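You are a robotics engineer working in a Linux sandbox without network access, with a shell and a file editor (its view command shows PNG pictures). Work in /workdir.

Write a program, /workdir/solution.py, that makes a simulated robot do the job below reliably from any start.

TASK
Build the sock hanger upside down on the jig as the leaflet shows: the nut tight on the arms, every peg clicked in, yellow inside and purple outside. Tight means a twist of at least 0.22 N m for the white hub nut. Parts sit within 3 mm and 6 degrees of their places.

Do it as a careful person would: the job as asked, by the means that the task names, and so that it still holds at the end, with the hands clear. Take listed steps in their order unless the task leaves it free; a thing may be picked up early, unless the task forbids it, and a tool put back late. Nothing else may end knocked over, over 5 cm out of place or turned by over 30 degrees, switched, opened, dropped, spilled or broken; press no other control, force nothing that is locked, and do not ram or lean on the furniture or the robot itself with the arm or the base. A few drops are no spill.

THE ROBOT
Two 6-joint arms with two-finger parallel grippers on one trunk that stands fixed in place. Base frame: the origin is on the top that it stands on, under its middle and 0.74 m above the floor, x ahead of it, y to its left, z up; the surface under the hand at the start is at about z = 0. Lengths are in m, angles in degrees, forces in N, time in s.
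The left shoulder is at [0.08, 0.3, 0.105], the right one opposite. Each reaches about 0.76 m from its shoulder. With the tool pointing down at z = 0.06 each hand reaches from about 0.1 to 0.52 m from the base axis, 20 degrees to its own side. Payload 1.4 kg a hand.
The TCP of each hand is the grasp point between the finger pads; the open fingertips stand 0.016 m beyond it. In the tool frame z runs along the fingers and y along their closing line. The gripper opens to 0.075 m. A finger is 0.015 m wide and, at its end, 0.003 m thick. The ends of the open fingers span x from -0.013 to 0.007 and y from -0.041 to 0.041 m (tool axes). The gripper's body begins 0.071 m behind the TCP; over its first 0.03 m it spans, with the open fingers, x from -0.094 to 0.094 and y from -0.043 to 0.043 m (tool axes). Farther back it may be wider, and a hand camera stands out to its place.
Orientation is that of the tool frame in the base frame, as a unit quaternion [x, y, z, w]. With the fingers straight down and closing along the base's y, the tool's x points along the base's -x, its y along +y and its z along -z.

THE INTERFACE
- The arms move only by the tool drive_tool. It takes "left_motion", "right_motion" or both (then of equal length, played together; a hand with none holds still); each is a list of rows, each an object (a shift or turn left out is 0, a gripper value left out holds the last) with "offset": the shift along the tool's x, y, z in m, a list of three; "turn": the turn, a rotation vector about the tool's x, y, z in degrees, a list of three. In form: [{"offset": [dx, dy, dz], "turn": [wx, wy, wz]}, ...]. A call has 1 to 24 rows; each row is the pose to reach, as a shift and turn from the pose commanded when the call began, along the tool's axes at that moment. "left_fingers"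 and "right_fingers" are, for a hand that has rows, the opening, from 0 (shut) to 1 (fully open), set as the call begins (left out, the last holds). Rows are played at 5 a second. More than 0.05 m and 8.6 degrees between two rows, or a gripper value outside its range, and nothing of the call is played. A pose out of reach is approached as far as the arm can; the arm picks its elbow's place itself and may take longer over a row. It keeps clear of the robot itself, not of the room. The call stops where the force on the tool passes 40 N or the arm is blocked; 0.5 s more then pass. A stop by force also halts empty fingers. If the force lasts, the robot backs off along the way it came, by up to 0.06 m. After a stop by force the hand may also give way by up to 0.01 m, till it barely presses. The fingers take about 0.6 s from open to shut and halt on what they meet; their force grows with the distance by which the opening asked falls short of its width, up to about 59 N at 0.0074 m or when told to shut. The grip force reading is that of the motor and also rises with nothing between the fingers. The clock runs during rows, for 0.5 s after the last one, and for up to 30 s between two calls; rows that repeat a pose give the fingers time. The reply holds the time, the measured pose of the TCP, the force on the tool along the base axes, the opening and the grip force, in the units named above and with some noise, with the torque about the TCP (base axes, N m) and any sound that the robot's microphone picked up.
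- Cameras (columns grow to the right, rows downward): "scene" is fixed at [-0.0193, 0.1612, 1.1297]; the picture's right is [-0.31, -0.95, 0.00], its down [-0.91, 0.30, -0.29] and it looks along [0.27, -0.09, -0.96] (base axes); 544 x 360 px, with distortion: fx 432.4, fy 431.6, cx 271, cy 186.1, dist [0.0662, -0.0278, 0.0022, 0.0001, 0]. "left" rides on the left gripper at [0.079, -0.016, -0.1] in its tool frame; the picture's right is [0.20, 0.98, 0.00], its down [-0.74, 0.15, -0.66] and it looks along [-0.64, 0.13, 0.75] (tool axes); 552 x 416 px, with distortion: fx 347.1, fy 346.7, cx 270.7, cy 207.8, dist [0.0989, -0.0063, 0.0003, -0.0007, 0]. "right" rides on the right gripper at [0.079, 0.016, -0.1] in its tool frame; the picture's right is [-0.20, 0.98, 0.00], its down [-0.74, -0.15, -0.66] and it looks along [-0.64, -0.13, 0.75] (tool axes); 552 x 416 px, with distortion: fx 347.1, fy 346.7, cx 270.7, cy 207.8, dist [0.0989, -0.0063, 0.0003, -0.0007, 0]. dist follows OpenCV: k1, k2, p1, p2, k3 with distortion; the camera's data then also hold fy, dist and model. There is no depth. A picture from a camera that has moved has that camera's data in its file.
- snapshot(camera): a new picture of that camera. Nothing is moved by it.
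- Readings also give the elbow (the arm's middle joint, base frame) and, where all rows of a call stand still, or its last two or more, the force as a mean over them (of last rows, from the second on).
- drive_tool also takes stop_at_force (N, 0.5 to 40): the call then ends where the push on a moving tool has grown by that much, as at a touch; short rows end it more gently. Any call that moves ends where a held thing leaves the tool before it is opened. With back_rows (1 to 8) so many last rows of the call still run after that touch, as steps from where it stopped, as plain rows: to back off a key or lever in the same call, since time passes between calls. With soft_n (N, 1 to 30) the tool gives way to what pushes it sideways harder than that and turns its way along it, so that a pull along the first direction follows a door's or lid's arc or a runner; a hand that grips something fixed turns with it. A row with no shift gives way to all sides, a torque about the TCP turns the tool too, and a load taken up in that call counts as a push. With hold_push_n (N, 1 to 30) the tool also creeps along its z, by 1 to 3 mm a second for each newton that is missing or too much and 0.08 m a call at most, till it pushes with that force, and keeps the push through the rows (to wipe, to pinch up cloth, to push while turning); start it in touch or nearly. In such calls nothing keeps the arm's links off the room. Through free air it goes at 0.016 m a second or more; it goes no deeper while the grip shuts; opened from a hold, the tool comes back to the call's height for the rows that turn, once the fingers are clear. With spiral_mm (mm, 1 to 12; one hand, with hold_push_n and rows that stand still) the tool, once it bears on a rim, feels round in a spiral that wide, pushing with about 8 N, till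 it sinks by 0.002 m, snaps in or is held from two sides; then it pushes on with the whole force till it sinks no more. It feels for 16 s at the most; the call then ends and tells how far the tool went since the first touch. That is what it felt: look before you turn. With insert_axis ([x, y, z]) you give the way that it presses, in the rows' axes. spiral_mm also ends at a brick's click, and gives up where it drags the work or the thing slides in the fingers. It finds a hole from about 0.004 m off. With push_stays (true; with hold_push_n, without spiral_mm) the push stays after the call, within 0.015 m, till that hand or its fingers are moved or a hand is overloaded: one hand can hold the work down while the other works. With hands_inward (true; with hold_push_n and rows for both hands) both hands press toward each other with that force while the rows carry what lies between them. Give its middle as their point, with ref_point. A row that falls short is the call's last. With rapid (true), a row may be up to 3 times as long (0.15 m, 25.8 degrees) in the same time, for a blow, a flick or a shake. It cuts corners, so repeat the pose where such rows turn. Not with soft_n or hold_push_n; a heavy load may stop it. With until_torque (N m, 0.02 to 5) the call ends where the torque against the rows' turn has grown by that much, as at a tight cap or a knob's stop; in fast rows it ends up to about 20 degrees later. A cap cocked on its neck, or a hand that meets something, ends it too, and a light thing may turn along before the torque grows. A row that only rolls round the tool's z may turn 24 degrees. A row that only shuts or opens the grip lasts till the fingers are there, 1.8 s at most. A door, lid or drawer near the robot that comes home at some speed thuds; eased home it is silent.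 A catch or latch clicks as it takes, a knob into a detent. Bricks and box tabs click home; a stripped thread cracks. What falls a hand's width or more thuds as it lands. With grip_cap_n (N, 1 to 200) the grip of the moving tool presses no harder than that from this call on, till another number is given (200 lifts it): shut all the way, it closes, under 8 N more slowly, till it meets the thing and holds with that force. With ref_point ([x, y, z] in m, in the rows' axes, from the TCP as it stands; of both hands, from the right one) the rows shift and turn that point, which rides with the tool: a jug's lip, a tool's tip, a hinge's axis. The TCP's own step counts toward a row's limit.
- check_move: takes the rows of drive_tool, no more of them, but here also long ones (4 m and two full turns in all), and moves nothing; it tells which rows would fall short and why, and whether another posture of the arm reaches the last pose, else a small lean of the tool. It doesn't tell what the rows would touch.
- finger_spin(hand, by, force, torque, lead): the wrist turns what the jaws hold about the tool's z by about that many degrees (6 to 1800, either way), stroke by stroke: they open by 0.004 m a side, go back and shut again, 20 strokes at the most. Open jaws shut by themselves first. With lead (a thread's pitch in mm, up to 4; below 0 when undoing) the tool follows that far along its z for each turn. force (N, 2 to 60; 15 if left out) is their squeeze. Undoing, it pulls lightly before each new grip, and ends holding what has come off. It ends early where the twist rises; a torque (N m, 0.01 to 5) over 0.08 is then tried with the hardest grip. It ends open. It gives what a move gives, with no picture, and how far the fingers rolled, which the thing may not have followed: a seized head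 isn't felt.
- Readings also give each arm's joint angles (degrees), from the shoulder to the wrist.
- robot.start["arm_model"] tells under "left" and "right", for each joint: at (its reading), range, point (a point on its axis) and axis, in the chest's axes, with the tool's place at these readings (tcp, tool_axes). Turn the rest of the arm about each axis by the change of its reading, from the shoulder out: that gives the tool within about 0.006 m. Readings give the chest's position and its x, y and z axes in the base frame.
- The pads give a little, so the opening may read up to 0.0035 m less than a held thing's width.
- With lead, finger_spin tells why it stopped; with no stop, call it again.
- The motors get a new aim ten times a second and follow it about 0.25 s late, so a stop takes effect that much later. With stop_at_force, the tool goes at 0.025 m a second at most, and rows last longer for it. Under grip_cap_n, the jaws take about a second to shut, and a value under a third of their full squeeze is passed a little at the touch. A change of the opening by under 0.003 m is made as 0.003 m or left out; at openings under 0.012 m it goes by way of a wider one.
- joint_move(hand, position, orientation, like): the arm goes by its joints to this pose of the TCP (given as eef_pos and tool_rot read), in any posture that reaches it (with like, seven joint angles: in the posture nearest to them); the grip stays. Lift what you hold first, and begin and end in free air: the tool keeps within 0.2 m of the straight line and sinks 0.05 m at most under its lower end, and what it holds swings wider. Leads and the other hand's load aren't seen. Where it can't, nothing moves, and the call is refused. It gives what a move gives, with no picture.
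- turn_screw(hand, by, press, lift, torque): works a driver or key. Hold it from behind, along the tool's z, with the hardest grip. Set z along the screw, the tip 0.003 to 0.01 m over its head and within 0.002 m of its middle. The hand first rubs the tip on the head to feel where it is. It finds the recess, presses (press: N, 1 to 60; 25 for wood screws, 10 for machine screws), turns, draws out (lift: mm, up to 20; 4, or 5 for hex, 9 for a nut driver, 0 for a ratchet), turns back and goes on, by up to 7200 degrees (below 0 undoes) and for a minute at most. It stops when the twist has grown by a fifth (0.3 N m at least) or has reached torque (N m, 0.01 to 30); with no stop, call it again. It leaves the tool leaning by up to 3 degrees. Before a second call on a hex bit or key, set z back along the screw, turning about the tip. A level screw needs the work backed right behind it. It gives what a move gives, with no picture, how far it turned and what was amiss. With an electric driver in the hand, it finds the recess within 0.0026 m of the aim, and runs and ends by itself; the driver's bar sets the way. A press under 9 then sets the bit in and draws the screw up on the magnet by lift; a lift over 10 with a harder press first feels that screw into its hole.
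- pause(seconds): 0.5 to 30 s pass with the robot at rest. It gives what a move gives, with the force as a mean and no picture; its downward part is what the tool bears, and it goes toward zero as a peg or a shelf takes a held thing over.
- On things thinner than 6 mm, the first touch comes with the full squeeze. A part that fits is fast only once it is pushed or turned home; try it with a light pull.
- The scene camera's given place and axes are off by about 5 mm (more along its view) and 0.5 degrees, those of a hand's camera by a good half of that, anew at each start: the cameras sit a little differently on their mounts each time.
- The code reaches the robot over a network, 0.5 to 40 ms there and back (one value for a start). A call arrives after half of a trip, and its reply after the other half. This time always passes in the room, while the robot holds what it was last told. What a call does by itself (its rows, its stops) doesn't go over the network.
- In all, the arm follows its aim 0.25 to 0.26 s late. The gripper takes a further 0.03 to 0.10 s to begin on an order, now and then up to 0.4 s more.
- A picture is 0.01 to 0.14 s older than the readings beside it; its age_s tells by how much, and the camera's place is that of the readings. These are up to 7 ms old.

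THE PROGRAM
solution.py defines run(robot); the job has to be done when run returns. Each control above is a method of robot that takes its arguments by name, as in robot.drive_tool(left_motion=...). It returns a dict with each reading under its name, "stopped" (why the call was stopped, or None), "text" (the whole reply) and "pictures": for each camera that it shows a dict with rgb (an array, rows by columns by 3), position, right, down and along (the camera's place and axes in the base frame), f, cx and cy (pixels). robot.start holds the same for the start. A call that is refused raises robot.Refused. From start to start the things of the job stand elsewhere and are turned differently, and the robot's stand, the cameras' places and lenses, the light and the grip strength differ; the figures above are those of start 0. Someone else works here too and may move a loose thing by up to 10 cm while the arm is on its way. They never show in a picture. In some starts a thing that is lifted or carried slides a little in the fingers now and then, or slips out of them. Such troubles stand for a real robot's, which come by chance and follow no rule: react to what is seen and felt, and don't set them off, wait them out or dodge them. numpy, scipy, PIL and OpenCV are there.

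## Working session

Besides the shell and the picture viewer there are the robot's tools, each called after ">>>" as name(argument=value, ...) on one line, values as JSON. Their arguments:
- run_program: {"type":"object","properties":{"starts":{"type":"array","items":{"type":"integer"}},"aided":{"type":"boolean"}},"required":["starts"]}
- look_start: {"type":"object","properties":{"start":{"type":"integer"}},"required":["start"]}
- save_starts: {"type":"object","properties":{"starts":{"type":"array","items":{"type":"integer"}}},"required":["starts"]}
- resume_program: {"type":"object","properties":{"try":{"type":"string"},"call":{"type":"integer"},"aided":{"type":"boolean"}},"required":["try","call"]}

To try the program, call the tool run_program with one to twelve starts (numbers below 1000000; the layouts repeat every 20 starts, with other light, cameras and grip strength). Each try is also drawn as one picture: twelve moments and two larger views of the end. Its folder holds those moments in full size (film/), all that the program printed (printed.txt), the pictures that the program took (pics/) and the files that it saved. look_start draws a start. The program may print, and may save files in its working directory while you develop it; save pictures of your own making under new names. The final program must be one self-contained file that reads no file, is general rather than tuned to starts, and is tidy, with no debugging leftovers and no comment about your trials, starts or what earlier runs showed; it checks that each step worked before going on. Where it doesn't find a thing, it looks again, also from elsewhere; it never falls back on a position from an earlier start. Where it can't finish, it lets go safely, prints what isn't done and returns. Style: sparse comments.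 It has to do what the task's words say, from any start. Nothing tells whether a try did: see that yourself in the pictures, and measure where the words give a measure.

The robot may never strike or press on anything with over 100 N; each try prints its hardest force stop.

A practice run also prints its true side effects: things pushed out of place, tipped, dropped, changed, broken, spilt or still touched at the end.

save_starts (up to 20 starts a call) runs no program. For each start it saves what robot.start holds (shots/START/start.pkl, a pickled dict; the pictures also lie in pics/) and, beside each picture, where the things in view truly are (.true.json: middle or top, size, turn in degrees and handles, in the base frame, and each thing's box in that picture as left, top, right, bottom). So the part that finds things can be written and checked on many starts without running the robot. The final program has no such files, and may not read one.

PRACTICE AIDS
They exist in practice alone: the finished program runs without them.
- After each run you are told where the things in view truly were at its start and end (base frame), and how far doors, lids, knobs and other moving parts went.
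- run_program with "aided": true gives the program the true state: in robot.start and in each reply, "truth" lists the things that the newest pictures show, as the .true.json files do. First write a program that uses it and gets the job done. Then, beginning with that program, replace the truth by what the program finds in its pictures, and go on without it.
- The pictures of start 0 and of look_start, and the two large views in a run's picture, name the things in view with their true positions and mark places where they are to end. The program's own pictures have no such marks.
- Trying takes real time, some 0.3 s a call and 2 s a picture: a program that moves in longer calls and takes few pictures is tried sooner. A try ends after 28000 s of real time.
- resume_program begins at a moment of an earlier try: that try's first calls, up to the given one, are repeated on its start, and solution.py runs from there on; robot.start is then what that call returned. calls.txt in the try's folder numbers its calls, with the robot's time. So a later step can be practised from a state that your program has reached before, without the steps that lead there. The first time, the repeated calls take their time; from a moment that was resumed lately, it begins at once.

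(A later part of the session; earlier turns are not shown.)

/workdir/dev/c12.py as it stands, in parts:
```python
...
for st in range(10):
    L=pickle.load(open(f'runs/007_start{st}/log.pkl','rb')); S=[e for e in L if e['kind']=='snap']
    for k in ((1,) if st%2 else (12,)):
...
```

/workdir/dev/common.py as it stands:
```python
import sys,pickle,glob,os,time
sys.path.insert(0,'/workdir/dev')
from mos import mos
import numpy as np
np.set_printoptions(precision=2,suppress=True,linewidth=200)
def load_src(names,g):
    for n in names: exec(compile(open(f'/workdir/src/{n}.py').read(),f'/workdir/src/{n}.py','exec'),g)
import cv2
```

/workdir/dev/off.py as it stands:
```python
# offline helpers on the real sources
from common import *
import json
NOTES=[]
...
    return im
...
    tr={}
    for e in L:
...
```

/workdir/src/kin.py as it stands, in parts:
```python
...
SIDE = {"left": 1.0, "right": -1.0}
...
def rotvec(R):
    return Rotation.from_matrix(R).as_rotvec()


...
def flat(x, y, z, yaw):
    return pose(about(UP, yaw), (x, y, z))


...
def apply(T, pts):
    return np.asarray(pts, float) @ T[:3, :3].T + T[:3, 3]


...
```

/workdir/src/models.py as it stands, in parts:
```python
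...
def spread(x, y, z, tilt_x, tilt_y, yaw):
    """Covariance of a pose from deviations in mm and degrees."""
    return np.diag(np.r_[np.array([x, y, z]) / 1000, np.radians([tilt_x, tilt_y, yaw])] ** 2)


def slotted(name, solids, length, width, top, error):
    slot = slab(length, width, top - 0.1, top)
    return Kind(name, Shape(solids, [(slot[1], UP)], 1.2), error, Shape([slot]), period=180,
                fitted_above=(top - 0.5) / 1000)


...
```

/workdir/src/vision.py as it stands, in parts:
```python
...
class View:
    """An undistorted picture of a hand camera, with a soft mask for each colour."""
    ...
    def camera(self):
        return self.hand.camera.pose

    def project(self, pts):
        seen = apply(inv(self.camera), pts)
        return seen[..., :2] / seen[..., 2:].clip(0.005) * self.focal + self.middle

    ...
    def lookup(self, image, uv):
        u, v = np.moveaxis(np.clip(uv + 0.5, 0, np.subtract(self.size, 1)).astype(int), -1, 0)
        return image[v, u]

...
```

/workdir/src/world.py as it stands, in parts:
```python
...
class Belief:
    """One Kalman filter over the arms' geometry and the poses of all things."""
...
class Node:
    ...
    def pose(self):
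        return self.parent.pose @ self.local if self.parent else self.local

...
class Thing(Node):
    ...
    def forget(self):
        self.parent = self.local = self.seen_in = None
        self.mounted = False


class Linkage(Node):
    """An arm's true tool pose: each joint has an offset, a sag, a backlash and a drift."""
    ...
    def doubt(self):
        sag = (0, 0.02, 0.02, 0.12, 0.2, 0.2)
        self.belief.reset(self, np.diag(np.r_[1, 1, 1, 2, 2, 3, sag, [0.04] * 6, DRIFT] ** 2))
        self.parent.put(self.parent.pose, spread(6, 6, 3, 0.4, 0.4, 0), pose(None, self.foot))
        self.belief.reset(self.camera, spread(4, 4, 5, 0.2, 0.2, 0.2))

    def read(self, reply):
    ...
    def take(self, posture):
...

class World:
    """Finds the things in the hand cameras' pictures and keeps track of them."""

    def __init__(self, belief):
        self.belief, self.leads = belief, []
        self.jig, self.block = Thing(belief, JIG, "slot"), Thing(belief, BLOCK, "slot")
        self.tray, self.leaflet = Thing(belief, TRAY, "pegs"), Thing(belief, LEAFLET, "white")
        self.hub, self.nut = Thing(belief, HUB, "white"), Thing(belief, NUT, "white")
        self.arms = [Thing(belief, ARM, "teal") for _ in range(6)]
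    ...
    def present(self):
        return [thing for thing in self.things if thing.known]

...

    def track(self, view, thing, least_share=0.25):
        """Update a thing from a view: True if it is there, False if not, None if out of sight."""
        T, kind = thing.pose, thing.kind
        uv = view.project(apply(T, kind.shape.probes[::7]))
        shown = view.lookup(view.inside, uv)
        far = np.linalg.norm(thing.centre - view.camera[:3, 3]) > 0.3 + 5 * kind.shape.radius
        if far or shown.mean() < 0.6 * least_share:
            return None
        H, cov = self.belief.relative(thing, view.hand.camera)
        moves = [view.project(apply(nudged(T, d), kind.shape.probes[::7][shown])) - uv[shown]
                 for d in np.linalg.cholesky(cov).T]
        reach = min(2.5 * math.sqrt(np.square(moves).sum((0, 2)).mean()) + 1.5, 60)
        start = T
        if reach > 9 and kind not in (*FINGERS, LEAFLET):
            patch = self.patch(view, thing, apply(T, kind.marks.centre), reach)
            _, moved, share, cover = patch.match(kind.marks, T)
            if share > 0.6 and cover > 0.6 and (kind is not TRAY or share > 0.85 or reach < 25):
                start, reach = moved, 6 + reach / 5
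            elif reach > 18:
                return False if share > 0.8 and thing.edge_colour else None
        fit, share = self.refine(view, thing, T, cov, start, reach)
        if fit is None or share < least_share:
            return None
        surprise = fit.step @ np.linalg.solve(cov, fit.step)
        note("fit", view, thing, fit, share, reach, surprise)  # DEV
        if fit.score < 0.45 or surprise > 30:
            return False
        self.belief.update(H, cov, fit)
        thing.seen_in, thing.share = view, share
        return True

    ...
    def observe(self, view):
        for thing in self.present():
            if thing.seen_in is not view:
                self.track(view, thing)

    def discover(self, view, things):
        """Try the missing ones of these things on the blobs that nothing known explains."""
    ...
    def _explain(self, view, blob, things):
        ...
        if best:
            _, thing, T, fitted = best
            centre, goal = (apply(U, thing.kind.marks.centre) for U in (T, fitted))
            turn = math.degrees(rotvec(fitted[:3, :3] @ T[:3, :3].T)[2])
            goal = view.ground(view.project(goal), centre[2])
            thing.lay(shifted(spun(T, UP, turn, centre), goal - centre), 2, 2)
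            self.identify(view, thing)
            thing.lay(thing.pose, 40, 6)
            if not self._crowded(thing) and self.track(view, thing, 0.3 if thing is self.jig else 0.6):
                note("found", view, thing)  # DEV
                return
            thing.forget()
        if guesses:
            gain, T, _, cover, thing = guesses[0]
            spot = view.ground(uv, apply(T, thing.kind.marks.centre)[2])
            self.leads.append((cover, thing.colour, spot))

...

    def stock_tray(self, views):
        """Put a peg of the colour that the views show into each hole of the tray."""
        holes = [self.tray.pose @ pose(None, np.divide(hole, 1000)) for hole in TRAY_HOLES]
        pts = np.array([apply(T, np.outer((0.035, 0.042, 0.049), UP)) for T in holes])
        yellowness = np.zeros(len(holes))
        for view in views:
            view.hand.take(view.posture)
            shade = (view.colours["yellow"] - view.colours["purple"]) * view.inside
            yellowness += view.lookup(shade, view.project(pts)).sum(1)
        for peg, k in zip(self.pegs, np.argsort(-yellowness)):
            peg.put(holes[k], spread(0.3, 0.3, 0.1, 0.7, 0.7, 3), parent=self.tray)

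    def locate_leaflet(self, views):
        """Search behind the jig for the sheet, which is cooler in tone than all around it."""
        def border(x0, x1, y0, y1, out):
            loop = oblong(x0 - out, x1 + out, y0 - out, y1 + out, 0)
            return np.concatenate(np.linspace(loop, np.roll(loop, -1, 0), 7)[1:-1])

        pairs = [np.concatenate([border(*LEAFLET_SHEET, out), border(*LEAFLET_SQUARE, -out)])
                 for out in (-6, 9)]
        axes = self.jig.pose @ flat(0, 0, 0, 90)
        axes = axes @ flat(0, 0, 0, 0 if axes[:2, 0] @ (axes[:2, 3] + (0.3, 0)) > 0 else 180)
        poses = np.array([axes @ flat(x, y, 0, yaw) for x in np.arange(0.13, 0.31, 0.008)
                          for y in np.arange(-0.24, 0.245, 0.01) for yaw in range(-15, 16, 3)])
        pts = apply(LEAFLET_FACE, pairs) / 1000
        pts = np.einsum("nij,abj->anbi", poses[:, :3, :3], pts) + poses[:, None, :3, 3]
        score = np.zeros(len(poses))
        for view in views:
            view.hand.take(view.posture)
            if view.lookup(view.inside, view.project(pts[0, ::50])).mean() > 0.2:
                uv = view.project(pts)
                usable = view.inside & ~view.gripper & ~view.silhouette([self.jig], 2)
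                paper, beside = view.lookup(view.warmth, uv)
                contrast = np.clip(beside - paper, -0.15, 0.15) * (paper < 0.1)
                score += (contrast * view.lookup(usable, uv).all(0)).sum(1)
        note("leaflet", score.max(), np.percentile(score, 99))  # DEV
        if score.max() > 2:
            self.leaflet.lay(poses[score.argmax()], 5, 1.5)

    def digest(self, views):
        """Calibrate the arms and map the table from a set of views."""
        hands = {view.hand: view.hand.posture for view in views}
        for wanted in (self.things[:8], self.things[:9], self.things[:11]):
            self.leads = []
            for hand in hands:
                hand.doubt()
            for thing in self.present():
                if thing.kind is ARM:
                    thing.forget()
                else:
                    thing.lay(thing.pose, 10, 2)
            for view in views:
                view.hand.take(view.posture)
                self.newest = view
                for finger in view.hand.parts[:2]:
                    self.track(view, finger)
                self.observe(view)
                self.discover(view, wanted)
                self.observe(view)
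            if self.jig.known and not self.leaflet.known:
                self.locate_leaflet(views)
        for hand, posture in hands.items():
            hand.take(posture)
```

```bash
def note(*a): NOTES.append(a)
load_src(['kin','shape','models','vision','world'],globals())
def draw(w,view,scale=1.0,things=None):
    im=cv2.resize(np.uint8(view.image.clip(0,255))[...,::-1],None,fx=scale,fy=scale,interpolation=cv2.INTER_CUBIC)
    for t in (things or w.present()+view.hand.parts[:2]):
        e=w.edges(view,t,t.pose)
        for u in view.project(apply(t.pose,e.points)): cv2.circle(im,tuple((((u+.5)*scale-.5)*16).astype(int).tolist()),13,(0,0,255),-1,cv2.LINE_AA,4)
    return im
def truths(L):
    tr={}
    for e in L:
        for t in (e.get('truth') or e['r'].get('truth') or []): tr[(t['name'],tuple(t['centre']))]=t
    return list(tr.values())
E
cat > dev/t1.py <<'E'
from off import *
def go(path,verbose=False):
    L=pickle.load(open(path,'rb')); b=Belief(); H={h:Linkage(b,h) for h in SIDE}; w=World(b); views=[]; t0=time.time(); NOTES.clear()
    for e in L:
        for h in H: H[h].read(e['r'])
        if e['kind']=='start': views+=[View(e['r']['pictures'][h],H[h]) for h in H]
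        if e['kind']=='snap': views.append(View(e['pic'],H[e['h']]))
    views.sort(key=lambda v:v.hand.side)
    w.digest(views); tr=truths(L)
    out=[]
    for t in w.parts[:8]:
        if not t.known: out.append(f'{t}?'); continue
        c=min((x for x in tr if x['name'].endswith(t.kind.name)),key=lambda x:np.linalg.norm(x['centre']-t.centre))
        out.append(f"{str(t)[0]}{np.linalg.norm(c['centre']-t.centre)*1e3:.0f}"+('' if t.kind is NUT else f"/{wrap(heading(t.pose[:3,0])-c['yaw']):.0f}")+(f"t{angle(t.pose[:3,2],UP):.0f}" if t.pose[2,2]<.99 else ''))
    print(path[5:-8],f'{time.time()-t0:.0f}s',' '.join(out),[str(t) for t in (w.jig,w.tray,w.block,w.leaflet) if not t.known],'leads',len(w.leads),[np.round(n[1:],1) for n in NOTES if n[0]=='leaflet'])
    if verbose:
        last=None
        for n in NOTES:
            if n[0] in('fit','found'):
                if n[1] is not last: print('\n',views.index(n[1]),end=': '); last=n[1]
                print(f"{str(n[2])[:3]} {n[3].score:.2f} r{n[5]:.0f} x{n[6]:.0f}" if n[0]=='fit' else 'NEW',end='|')
    return w,views
if __name__=='__main__':
    for a in sys.argv[1:]:
        w,views=go(glob.glob(f'runs/00[78]_start{a.strip("v")}/log.pkl')[0],'v' in a)
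    ims=[]
    for v in views: v.hand.take(v.posture); ims.append(draw(w,v))
    mos(ims,'v/a.png',5,.6)
E
python3 dev/t1.py 0v | cut -c1-220 | head -60
```

```text
007_start0 20s h10/-1t54 nut? a13/-0 a14/-0 a16/-1 a12/-1 a10/-1 a16/-0 ['tray'] leads 43 [array([10.5,  7.1])]

 0: fin 0.73 r49 x3|fin 0.73 r21 x5|arm 0.99 r18 x3|NEW|
 1: fin 0.63 r7 x5|fin 0.66 r7 x2|arm 0.95 r8 x4|
 2: fin 0.67 r7 x3|fin 0.66 r7 x4|arm 0.95 r10 x8|jig 0.26 r18 x5|jig 0.97 r18 x18|NEW|
 3: fin 0.60 r7 x1|fin 0.58 r7 x1|jig 0.99 r5 x2|
 4: fin 0.66 r7 x0|fin 0.70 r7 x1|jig 0.94 r5 x2|arm 0.98 r18 x3|NEW|
 5: fin 0.53 r7 x1|fin 0.66 r7 x4|jig 1.00 r5 x2|arm 0.84 r18 x4|NEW|arm 0.93 r18 x0|NEW|
 6: fin 0.51 r6 x3|fin 0.71 r6 x1|arm 0.92 r3 x1|jig 0.96 r4 x8|arm 0.97 r18 x2|NEW|arm 0.76 r18 x1|NEW|
 7: fin 0.43 r6 x4|fin 0.65 r6 x1|arm 0.96 r4 x2|arm 0.98 r3 x0|arm 0.98 r3 x3|jig 0.98 r4 x3|
 8: fin 0.56 r6 x1|fin 0.70 r6 x0|arm 0.98 r5 x1|arm 0.96 r4 x5|arm 0.97 r3 x1|
 9: fin 0.64 r6 x1|fin 0.70 r6 x0|arm 0.98 r4 x0|arm 0.96 r3 x1|
 10: fin 0.66 r6 x1|fin 0.72 r6 x0|arm 0.98 r4 x2|
 11: fin 0.54 r6 x1|fin 0.70 r6 x4|arm 0.88 r3 x7|arm 0.86 r2 x2|arm 0.93 r3 x1|arm 0.92 r3 x5|
 12: fin 0.72 r54 x3|fin 0.75 r17 x1|
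 13: fin 0.72 r8 x1|fin 0.81 r8 x1|
 14: fin 0.52 r8 x1|fin 0.71 r7 x3|jig 0.92 r18 x12|
 15: fin 0.66 r7 x1|fin 0.63 r7 x1|arm 0.61 r7 x3|arm 0.87 r3 x1|arm 0.98 r4 x13|jig 0.96 r4 x3|
 16: fin 0.69 r7 x1|fin 0.53 r7 x1|arm 0.86 r5 x76|jig 0.66 r5 x45|arm 0.86 r5 x76|jig 0.66 r5 x45|
 17: fin 0.66 r7 x3|fin 0.52 r7 x3|jig 0.77 r6 x11|
 18: fin 0.73 r7 x3|fin 0.57 r7 x2|
 19: fin 0.69 r7 x3|fin 0.52 r6 x0|
 20: fin 0.74 r7 x4|fin 0.62 r6 x3|
 21: fin 0.65 r7 x2|fin 0.76 r6 x2|
 22: fin 0.69 r7 x4|fin 0.72 r6 x1|
 23: fin 0.65 r7 x2|fin 0.56 r6 x6|
 0: fin 0.73 r51 x1|fin 0.74 r21 x4|arm 0.99 r18 x1|NEW|
 1: fin 0.64 r7 x4|fin 0.65 r7 x1|arm 0.95 r8 x5|
 2: fin 0.66 r7 x2|fin 0.66 r7 x3|arm 0.95 r10 x6|jig 0.97 r15 x17|lea 0.64 r28 x2|blo 0.37 r18 x8|
 3: fin 0.60 r7 x1|fin 0.58 r7 x2|jig 0.99 r5 x2|blo 0.41 r18 x0|blo 0.56 r18 x3|NEW|
 4: fin 0.66 r7 x0|fin 0.70 r7 x1|jig 0.94 r5 x2|arm 0.98 r18 x2|NEW|
 5: fin 0.53 r7 x1|fin 0.67 r7 x3|jig 1.00 r5 x2|arm 0.84 r18 x5|NEW|arm 0.93 r18 x0|NEW|arm 0.99 r4 x1|
 6: fin 0.51 r6 x3|fin 0.71 r6 x1|arm 0.92 r3 x1|jig 0.95 r4 x10|arm 0.97 r18 x1|NEW|arm 0.76 r18 x1|NEW|
 7: fin 0.42 r6 x6|fin 0.65 r6 x1|arm 0.95 r4 x4|arm 0.99 r3 x0|arm 0.98 r3 x4|jig 0.98 r4 x3|
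 8: fin 0.55 r6 x1|fin 0.70 r6 x0|arm 0.98 r5 x2|arm 0.95 r4 x4|arm 0.97 r3 x1|
 9: fin 0.64 r6 x1|fin 0.70 r6 x0|arm 0.98 r4 x0|arm 0.96 r3 x1|
 10: fin 0.66 r6 x1|fin 0.72 r6 x0|arm 0.98 r4 x2|
 11: fin 0.55 r6 x2|fin 0.70 r6 x4|arm 0.88 r3 x8|arm 0.86 r2 x2|arm 0.93 r3 x1|arm 0.92 r3 x5|
 12: fin 0.71 r57 x2|fin 0.75 r17 x1|
 13: fin 0.73 r8 x1|fin 0.81 r7 x2|lea 0.67 r60 x3|
 14: fin 0.56 r8 x1|fin 0.71 r7 x3|jig 0.92 r9 x13|lea 0.64 r8 x12|
 15: fin 0.66 r7 x1|fin 0.63 r7 x1|arm 0.65 r6 x2|arm 0.87 r3 x0|arm 0.98 r4 x6|jig 0.96 r4 x6|
 16: fin 0.69 r7 x1|fin 0.53 r7 x2|arm 0.86 r4 x80|jig 0.67 r5 x59|arm 0.86 r4 x80|jig 0.67 r5 x59|
 17: fin 0.66 r7 x3|fin 0.52 r7 x4|jig 0.77 r6 x9|blo 0.49 r7 x9|
 18: fin 0.73 r7 x3|fin 0.57 r6 x3|blo 0.31 r9 x4|blo 0.31 r9 x4|
 19: fin 0.69 r7 x3|fin 0.52 r6 x0|lea 0.67 r9 x29|
 20: fin 0.73 r7 x4|fin 0.62 r6 x3|
 21: fin 0.66 r7 x1|fin 0.75 r6 x2|
 22: fin 0.69 r7 x4|fin 0.72 r6 x1|
 23: fin 0.65 r7 x2|fin 0.56 r6 x5|blo 0.33 r10 x1|blo 0.33 r10 x1|
 0: fin 0.73 r51 x1|fin 0.73 r21 x4|arm 0.99 r18 x1|NEW|
 1: fin 0.64 r7 x4|fin 0.65 r7 x1|arm 0.95 r8 x5|
 2: fin 0.66 r7 x2|fin 0.66 r7 x3|arm 0.95 r10 x5|jig 0.97 r15 x18|lea 0.64 r28 x1|
 3: fin 0.60 r7 x1|fin 0.58 r7 x2|jig 0.99 r5 x2|blo 0.55 r11 x4|
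 4: fin 0.66 r7 x0|fin 0.70 r7 x1|jig 0.94 r5 x1|arm 0.98 r18 x2|NEW|
 5: fin 0.53 r7 x1|fin 0.67 r7 x3|jig 1.00 r5 x2|arm 0.84 r18 x5|NEW|arm 0.93 r18 x0|NEW|arm 0.99 r4 x1|
 6: fin 0.51 r6 x3|fin 0.71 r6 x1|arm 0.92 r3 x1|jig 0.95 r4 x10|arm 0.97 r18 x1|NEW|arm 0.76 r18 x1|NEW|
 7: fin 0.42 r6 x6|fin 0.65 r6 x1|arm 0.95 r4 x4|arm 0.99 r3 x0|arm 0.98 r3 x5|jig 0.98 r4 x3|
 8: fin 0.55 r6 x1|fin 0.70 r6 x0|arm 0.98 r5 x3|arm 0.96 r4 x4|arm 0.97 r3 x1|
 9: fin 0.64 r6 x1|fin 0.70 r6 x0|arm 0.98 r4 x0|arm 0.96 r3 x1|
```

View /workdir/v/a.png

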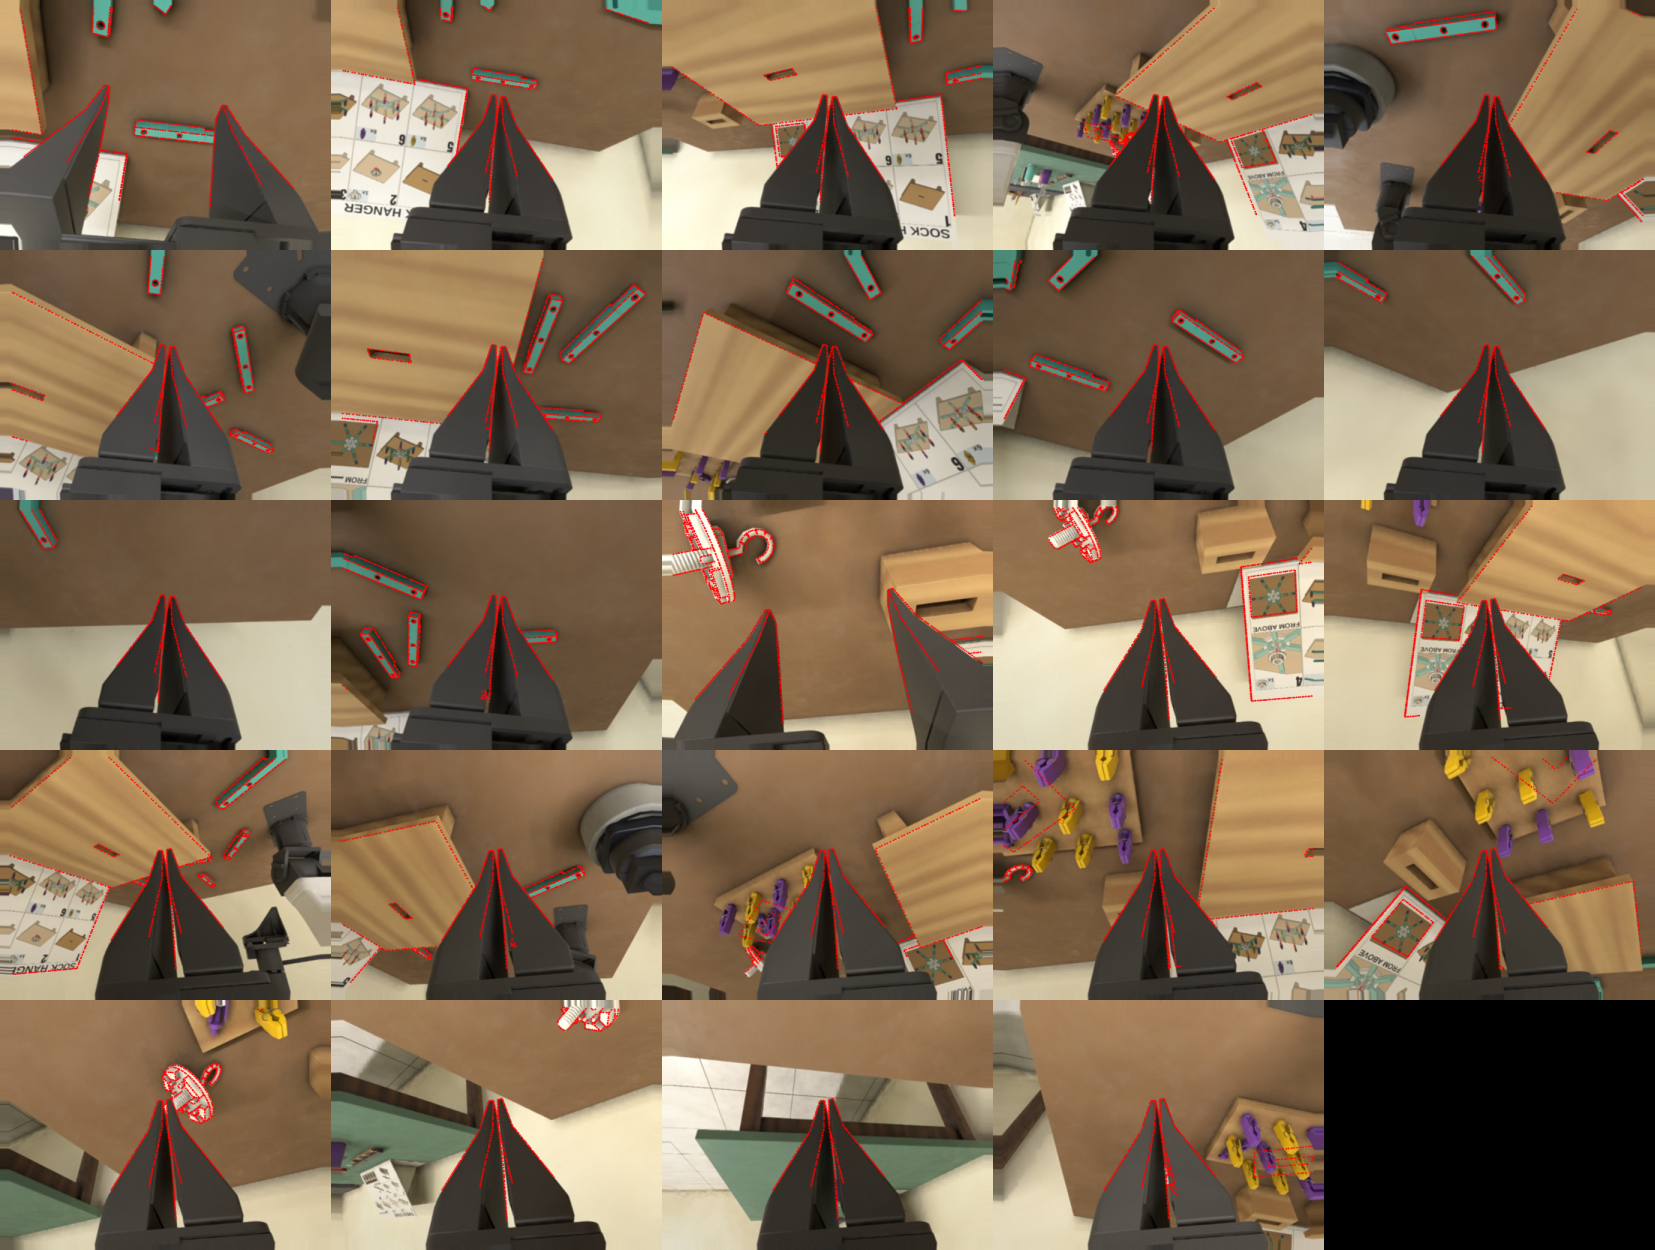

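```bash
cd /workdir && cat > dev/ed.py <<'E'
def ed(path,*pairs):
    path='/workdir/src/'+path+'.py' if '/' not in path else path
    s=open(path).read()
    for a,b in zip(pairs[::2],pairs[1::2]):
        if isinstance(a,tuple):
            assert s.count(a[0])==1,(s.count(a[0]),a[0]); i=s.index(a[0]); j=s.index(a[1],i+1) if a[1] else len(s); s=s[:i]+b+s[j:]
        else:
            assert s.count(a)==1,(s.count(a),a); s=s.replace(a,b)
    open(path,'w').write(s)
E
cd dev && python3 - <<'E'
from ed import ed
ed('world',('    def stock_tray(','    def locate_leaflet'),'''    def locate_tray(self, views):
        """Search for the tray's pattern of pegs, and tell the colour in each hole."""
        cell = 0.005
        grid = np.moveaxis(np.mgrid[-0.1:0.8:cell, -0.8:0.8:cell, 0.045:0.061:0.015], 0, -1)
        yellow = purple = looks = 0.0
        for view in replayed(views):
            uv = view.project(grid)
            weight = view.lookup(view.inside & ~view.gripper, uv)
            weight = weight / np.square(grid - view.camera[:3, 3]).sum(-1)
            yellow += (view.lookup(view.colours["yellow"], uv) * weight).sum(-1)
            purple += (view.lookup(view.colours["purple"], uv) * weight).sum(-1)
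            looks += weight.sum(-1)
        shade = cv2.GaussianBlur((yellow - purple) / (looks + 10), (0, 0), 1)
        best = (0.15, None, None)
        for yaw in range(0, 180, 2):
            holes = np.round(apply(flat(0, 0, 0, yaw), TRAY_HOLES)[:, :2] / 1000 / cell).astype(int)
            score = np.mean([np.roll(abs(shade), -hole, (0, 1)) for hole in holes], axis=0)
            at = np.unravel_index(score.argmax(), score.shape)
            if score[at] > best[0]:
                best = score[at], flat(*grid[at][0, :2], 0, yaw), (holes + at) % shade.shape
        note("tray", best[0])  # DEV
        if best[1] is not None:
            self.tray.lay(best[1], 5, 2)
            for peg, k in zip(self.pegs, np.argsort(-shade[tuple(best[2].T)])):
                self.stand_in_tray(peg, k)

    def stand_in_tray(self, peg, k):
        hole = self.tray.pose @ pose(None, np.divide(TRAY_HOLES[k], 1000))
        peg.put(hole, spread(0.3, 0.3, 0.1, 0.7, 0.7, 3), parent=self.tray)

''',
'''        for view in views:
            view.hand.take(view.posture)
            if view.lookup(view.inside, view.project(pts''','''        for view in replayed(views):
            if view.lookup(view.inside, view.project(pts''',
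('    def digest(',None),'''    def digest(self, views, wanted):
        """Calibrate the arms afresh from a set of views, and map the table."""
        self.leads = []
        for hand in {view.hand for view in views}:
            hand.doubt()
        for thing in self.present():
            if thing in wanted:
                thing.forget()
            elif not thing.parent:
                thing.lay(thing.pose, 8, 2)
        for view in replayed(views):
            self.newest = view
            if view.posture.opening > 0.03:
                for finger in view.hand.parts[:2]:
                    self.track(view, finger)
            self.observe(view)
            self.discover(view, wanted)
            self.observe(view)

    def survey(self, views):
        self.digest(views, [*self.arms, self.jig])
        self.locate_tray(views)
        self.digest(views, [*self.arms, self.jig, self.block])
        self.locate_tray(views)
        if self.jig.known:
            self.locate_leaflet(views)
        self.digest(views, [*self.arms, self.hub, self.nut])
''',
'''class World:''','''def replayed(views):
    """Each view in turn, with its arm's model set back to the posture it had then."""
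    for view in views:
        now = view.hand.posture
        view.hand.take(view.posture)
        yield view
        view.hand.take(now)


class World:''',
'def track(self, view, thing, least_share=0.25):','def track(self, view, thing, least_share=0.25, least_score=0.45):',
'if fit.score < 0.45 or','if fit.score < least_score or',
'self.track(view, thing, 0.3 if thing is self.jig else 0.6):','self.track(view, thing, 0.3 if thing is self.jig else 0.6, 0.55 if thing.colour == "white" else 0.68):',
'''        start = T
        if reach > 9''','''        start = T
        if reach > 15 and kind is PEG and isinstance(thing.parent, Thing):
            return None
        if reach > 9''')
ed('models','''period=180,
                fitted_above=(top - 0.5) / 1000)''','''period=180,
                fitted_above=0.05)''')
ed('/workdir/dev/t1.py','w.digest(views)','w.survey(views)',"n[0]=='leaflet']","n[0] in('leaflet','tray')]","np.round(n[1:],1)","np.round(n[1],2).item()","        for n in NOTES:\n","        for n in NOTES[[i for i,n in enumerate(NOTES) if n[0]=='leaflet'][0]:]:\n")
E
cd ..; export OMP_NUM_THREADS=1; (python3 dev/t1.py 1 2 3 4 5 > /tmp/o1 2>&1 &  python3 dev/t1.py 6 7 8 9 0v | cut -c1-220; wait; cat /tmp/o1)
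```

```text
007_start6 26s h4/179t140 nut? arm? arm? a4/-0 a3/-1 a6/-1 a6/-1 [] leads 52 [0.7, 0.67, 20.67]
007_start7 56s hub? n39 a11/1 a8/1 a10/0 a10/0 a9/1 a7/1 [] leads 62 [0.7, 0.69, 7.06]
007_start8 45s h4/-1t142 n3 a11/-1 a10/-0 a9/-0 a10/-0 a8/-1 a10/-1 [] leads 39 [0.65, 0.7, 8.28]
007_start9 38s h5/-0t140 nut? arm? arm? arm? a11/-1 a15/-1 a14/-1 [] leads 49 [0.7, 0.72, 14.7]
007_start0 33s h10/-1t54 nut? a14/0 a14/0 a14/-0 a13/-0 a14/-0 a15/0 [] leads 36 [0.64, 0.63, 15.6]

 0: fin 0.73 r50 x1|fin 0.74 r21 x4|arm 0.99 r18 x1|NEW|
 1: arm 0.95 r8 x5|
 2: arm 0.95 r10 x5|jig 0.91 r14 x15|blo 0.56 r11 x7|lea 0.64 r22 x2|
 3: tra 0.87 r10 x1|jig 0.96 r5 x1|yel 0.54 r3 x54|yel 0.54 r3 x54|
 4: jig 0.90 r5 x2|blo 0.29 r4 x1|arm 0.98 r18 x2|NEW|blo 0.30 r4 x1|
 5: arm 0.99 r6 x0|jig 0.94 r4 x3|arm 0.84 r18 x6|NEW|arm 0.93 r18 x0|NEW|
 6: arm 0.93 r4 x1|arm 0.97 r18 x2|NEW|arm 0.76 r18 x1|NEW|
 7: arm 0.95 r4 x3|arm 0.99 r3 x2|arm 0.98 r3 x5|jig 0.97 r4 x4|
 8: arm 0.99 r5 x2|arm 0.95 r5 x2|arm 0.97 r3 x1|
 9: arm 0.98 r4 x0|arm 0.96 r3 x1|
 10: arm 0.98 r4 x1|
 11: arm 0.88 r4 x3|arm 0.86 r2 x1|arm 0.93 r3 x1|arm 0.92 r3 x8|
 12: fin 0.72 r55 x0|fin 0.75 r17 x0|blo 0.98 r18 x4|hub 0.55 r18 x4|
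 13: blo 0.95 r8 x3|lea 0.67 r13 x30|hub 0.66 r18 x3|NEW|lea 0.67 r13 x30|
 14: jig 0.98 r8 x90|blo 0.99 r8 x5|lea 0.65 r8 x15|jig 0.62 r7 x61|
 15: arm 0.34 r8 x21|arm 0.84 r8 x41|arm 0.45 r12 x15|jig 0.55 r9 x48|arm 0.34 r8 x21|arm 0.84 r8 x41|arm 0.45 r12 x15|jig 0.55 r9 x48|
 16: arm 0.63 r8 x37|jig 0.80 r8 x58|nut 0.24 r18 x0|arm 0.63 r8 x37|jig 0.80 r8 x58|
 17: tra 0.69 r9 x9|jig 0.41 r6 x24|yel 0.00 r4 x1|yel 0.00 r4 x0|yel 0.03 r4 x3|yel 0.00 r4 x0|pur 0.00 r4 x0|pur 0.00 r4 x0|pur 0.04 r4 x14|pur 0.12 r4 x1|jig 0.41 r6 x24|yel 0.00 r4 x1|yel 0.00 r4 x0|yel 0.03 r4 x3|ye
 18: blo 0.99 r6 x1|yel 0.03 r6 x10|yel 0.00 r7 x0|yel 0.07 r6 x10|yel 0.00 r10 x0|pur 0.00 r7 x0|pur 0.04 r9 x13|pur 0.00 r6 x0|pur 0.17 r7 x4|yel 0.03 r6 x10|yel 0.00 r7 x0|yel 0.07 r6 x10|yel 0.00 r10 x0|pur 0.00 r7 x
 19: jig 0.57 r7 x41|blo 0.96 r6 x1|yel 0.20 r9 x5|yel 0.11 r8 x2|yel 0.11 r9 x5|pur 0.11 r8 x26|pur 0.21 r7 x10|lea 0.67 r9 x7|jig 0.57 r6 x51|yel 0.20 r9 x5|yel 0.11 r8 x2|yel 0.11 r9 x5|pur 0.11 r8 x26|pur 0.22 r7 x10
 20: hub 0.68 r6 x2|yel 0.07 r9 x9|yel 0.00 r11 x0|pur 0.00 r8 x0|yel 0.07 r9 x9|yel 0.00 r11 x0|pur 0.00 r8 x0|
 21: hub 0.73 r5 x4|
 23: tra 0.48 r7 x4|yel 0.35 r4 x12|yel 0.10 r5 x1|yel 0.22 r4 x10|yel 0.18 r4 x5|yel 0.15 r4 x16|pur 0.00 r4 x0|pur 0.27 r5 x18|pur 0.29 r4 x25|pur 0.14 r5 x2|pur 0.25 r4 x5|nut 0.20 r18 x5|yel 0.35 r4 x12|yel 0.10 r5 x
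007_start1 78s hub? n1 arm? a1/179 a1/-0 a2/-0 a2/-0 a2/-0 [] leads 89 [0.72, 0.79, 12.45]
007_start2 42s h5/120 n4 a7/1 a5/-0 a6/-0 a8/0 a8/0 a7/-0 ['block'] leads 33 [0.73, 0.72, 12.1]
007_start3 27s h22/-122 n14 a21/-2 a15/-2 a27/-2 a25/-2 a21/-2 a22/-1t180 ['block'] leads 4 [0.64, 0.67, 9.31]
007_start4 41s h13/-5t141 nut? a15/0 a16/1 a15/1 a15/0 a14/1 a13/1 [] leads 40 [0.69, 0.57, 11.97]
007_start5 34s h2/59 n3 arm? arm? a7/-1 a5/-1 a8/-1 a7/-0 ['block'] leads 30 [0.64, 0.68, 12.4]
```

```bash
cd /workdir && cat >> dev/off.py <<'E'
def load_views(path,tags=None):
    L=pickle.load(open(path,'rb')); b=Belief(); H={h:Linkage(b,h) for h in SIDE}; w=World(b); views=[]; NOTES.clear()
    for e in L:
        for h in H: H[h].read(e['r'])
        if e['kind']=='start': views+=[View(e['r']['pictures'][h],H[h]) for h in H]
        if e['kind']=='snap' and (not tags or e['tag'] in tags): views.append(View(e['pic'],H[e['h']]))
    views.sort(key=lambda v:v.hand.side); return L,H,w,views
def table_frame(st):
    tr=json.load(open(f'/workdir/shots/{st%20}/pics/000_scene.true.json'))['things']
    p0=[t for t in tr if 'yellow' in t['name']][0]; c=p0['centre'][:2] if st%20!=5 else (.177,-.14)
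    return flat(*c,0,p0['yaw']+90)@flat(0.048,-0.075,0,0)
def shownotes(views,start=0,skip=()):
    last=None
    for n in NOTES[start:]:
        if n[0] in('fit','found') and str(n[2])[-3:] not in skip:
            if n[1] is not last: print('\n',views.index(n[1]),end=': '); last=n[1]
            print(f"{str(n[2])[:3]} {n[3].score*100:.0f} r{n[5]:.0f} x{n[6]:.0f}" if n[0]=='fit' else 'NEW',end='|')
    print()
E
cat > dev/t2.py <<'E'
from off import *
st=int(sys.argv[1]); L,H,w,views=load_views(f'runs/007_start{st}/log.pkl'); B=table_frame(st)
w.jig.lay(B@flat(.065,.315,0,-90),.5,.1); w.tray.lay(B@flat(0,0,0,-90),.3,.1); w.block.lay(B@flat(.17,.07,0,-90),1,.3)
for a,t in zip(w.arms,[t for t in truths(L) if 'arm' in t['name']]): a.lay(flat(*t['centre'][:2],0,t['yaw'])@flat(-.05275,0,0,0),.4,.3)
for it in range(2):
    NOTES.clear()
    for h in H.values(): h.doubt()
    for v in replayed(views):
        if v.posture.opening>.03: [w.track(v,f) for f in v.hand.parts[:2]]
        w.observe(v)
shownotes(views)
for h in H.values(): print(h.errors[:3],h.parent.local[:3,3]*1e3,np.degrees(rotvec(h.parent.local[:3,:3])),h.camera.local[:3,3]*1e3)
mos([draw(w,v) for v in replayed(views[12:18])],'v/a.png',3,1)
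E
python3 dev/t2.py 0
```

```text
 0: fin 73 r50 x1|fin 74 r20 x3|arm 99 r18 x2|
 1: arm 95 r8 x3|
 2: arm 93 r10 x10|arm 95 r4 x4|jig 92 r5 x13|blo 98 r4 x2|
 3: tra 71 r5 x16|jig 62 r4 x52|
 4: arm 98 r6 x17|jig 90 r4 x4|
 5: arm 99 r6 x0|arm 91 r3 x2|arm 93 r3 x2|arm 84 r2 x7|jig 94 r3 x5|
 6: arm 76 r4 x2|arm 97 r3 x3|arm 93 r2 x1|
 7: arm 95 r4 x2|arm 99 r3 x1|arm 98 r3 x6|jig 98 r3 x1|
 8: arm 99 r5 x1|arm 96 r3 x2|arm 97 r2 x1|
 9: arm 98 r4 x0|arm 96 r3 x1|
 10: arm 98 r4 x1|
 11: arm 88 r4 x5|arm 86 r2 x1|arm 93 r2 x0|arm 94 r2 x5|
 12: fin 71 r56 x1|fin 75 r17 x0|blo 97 r18 x0|
 13: blo 95 r8 x1|
 14: jig 98 r8 x1|blo 99 r5 x1|
 15: arm 97 r7 x0|arm 61 r3 x1|arm 89 r2 x1|jig 94 r4 x5|
 16: arm 91 r4 x0|jig 96 r4 x2|
 17: tra 82 r5 x3|jig 97 r4 x3|
 18: tra 80 r5 x4|blo 99 r4 x2|
 19: tra 74 r5 x5|jig 96 r4 x5|blo 95 r4 x1|
 23: tra 83 r5 x4|
[[-0.02  0.05  0.61  1.5   0.11  1.72]
 [ 0.    0.03  0.    0.5   1.39  0.  ]
 [ 0.15 -0.04 -0.01 -0.02  0.   -0.  ]] [9.26 0.43 0.59] [-0.1  -0.73 -0.  ] [ 79.29 -18.58 -98.15]
[[-0.01 -0.1   0.48 -3.02 -0.41 -2.44]
 [ 0.    0.03 -0.    0.24  1.24  0.01]
 [ 0.09 -0.02  0.04  0.01 -0.02  0.06]] [-9.86  1.11  0.41] [-0.03 -0.79  0.  ] [ 78.78  13.77 -93.64]
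```

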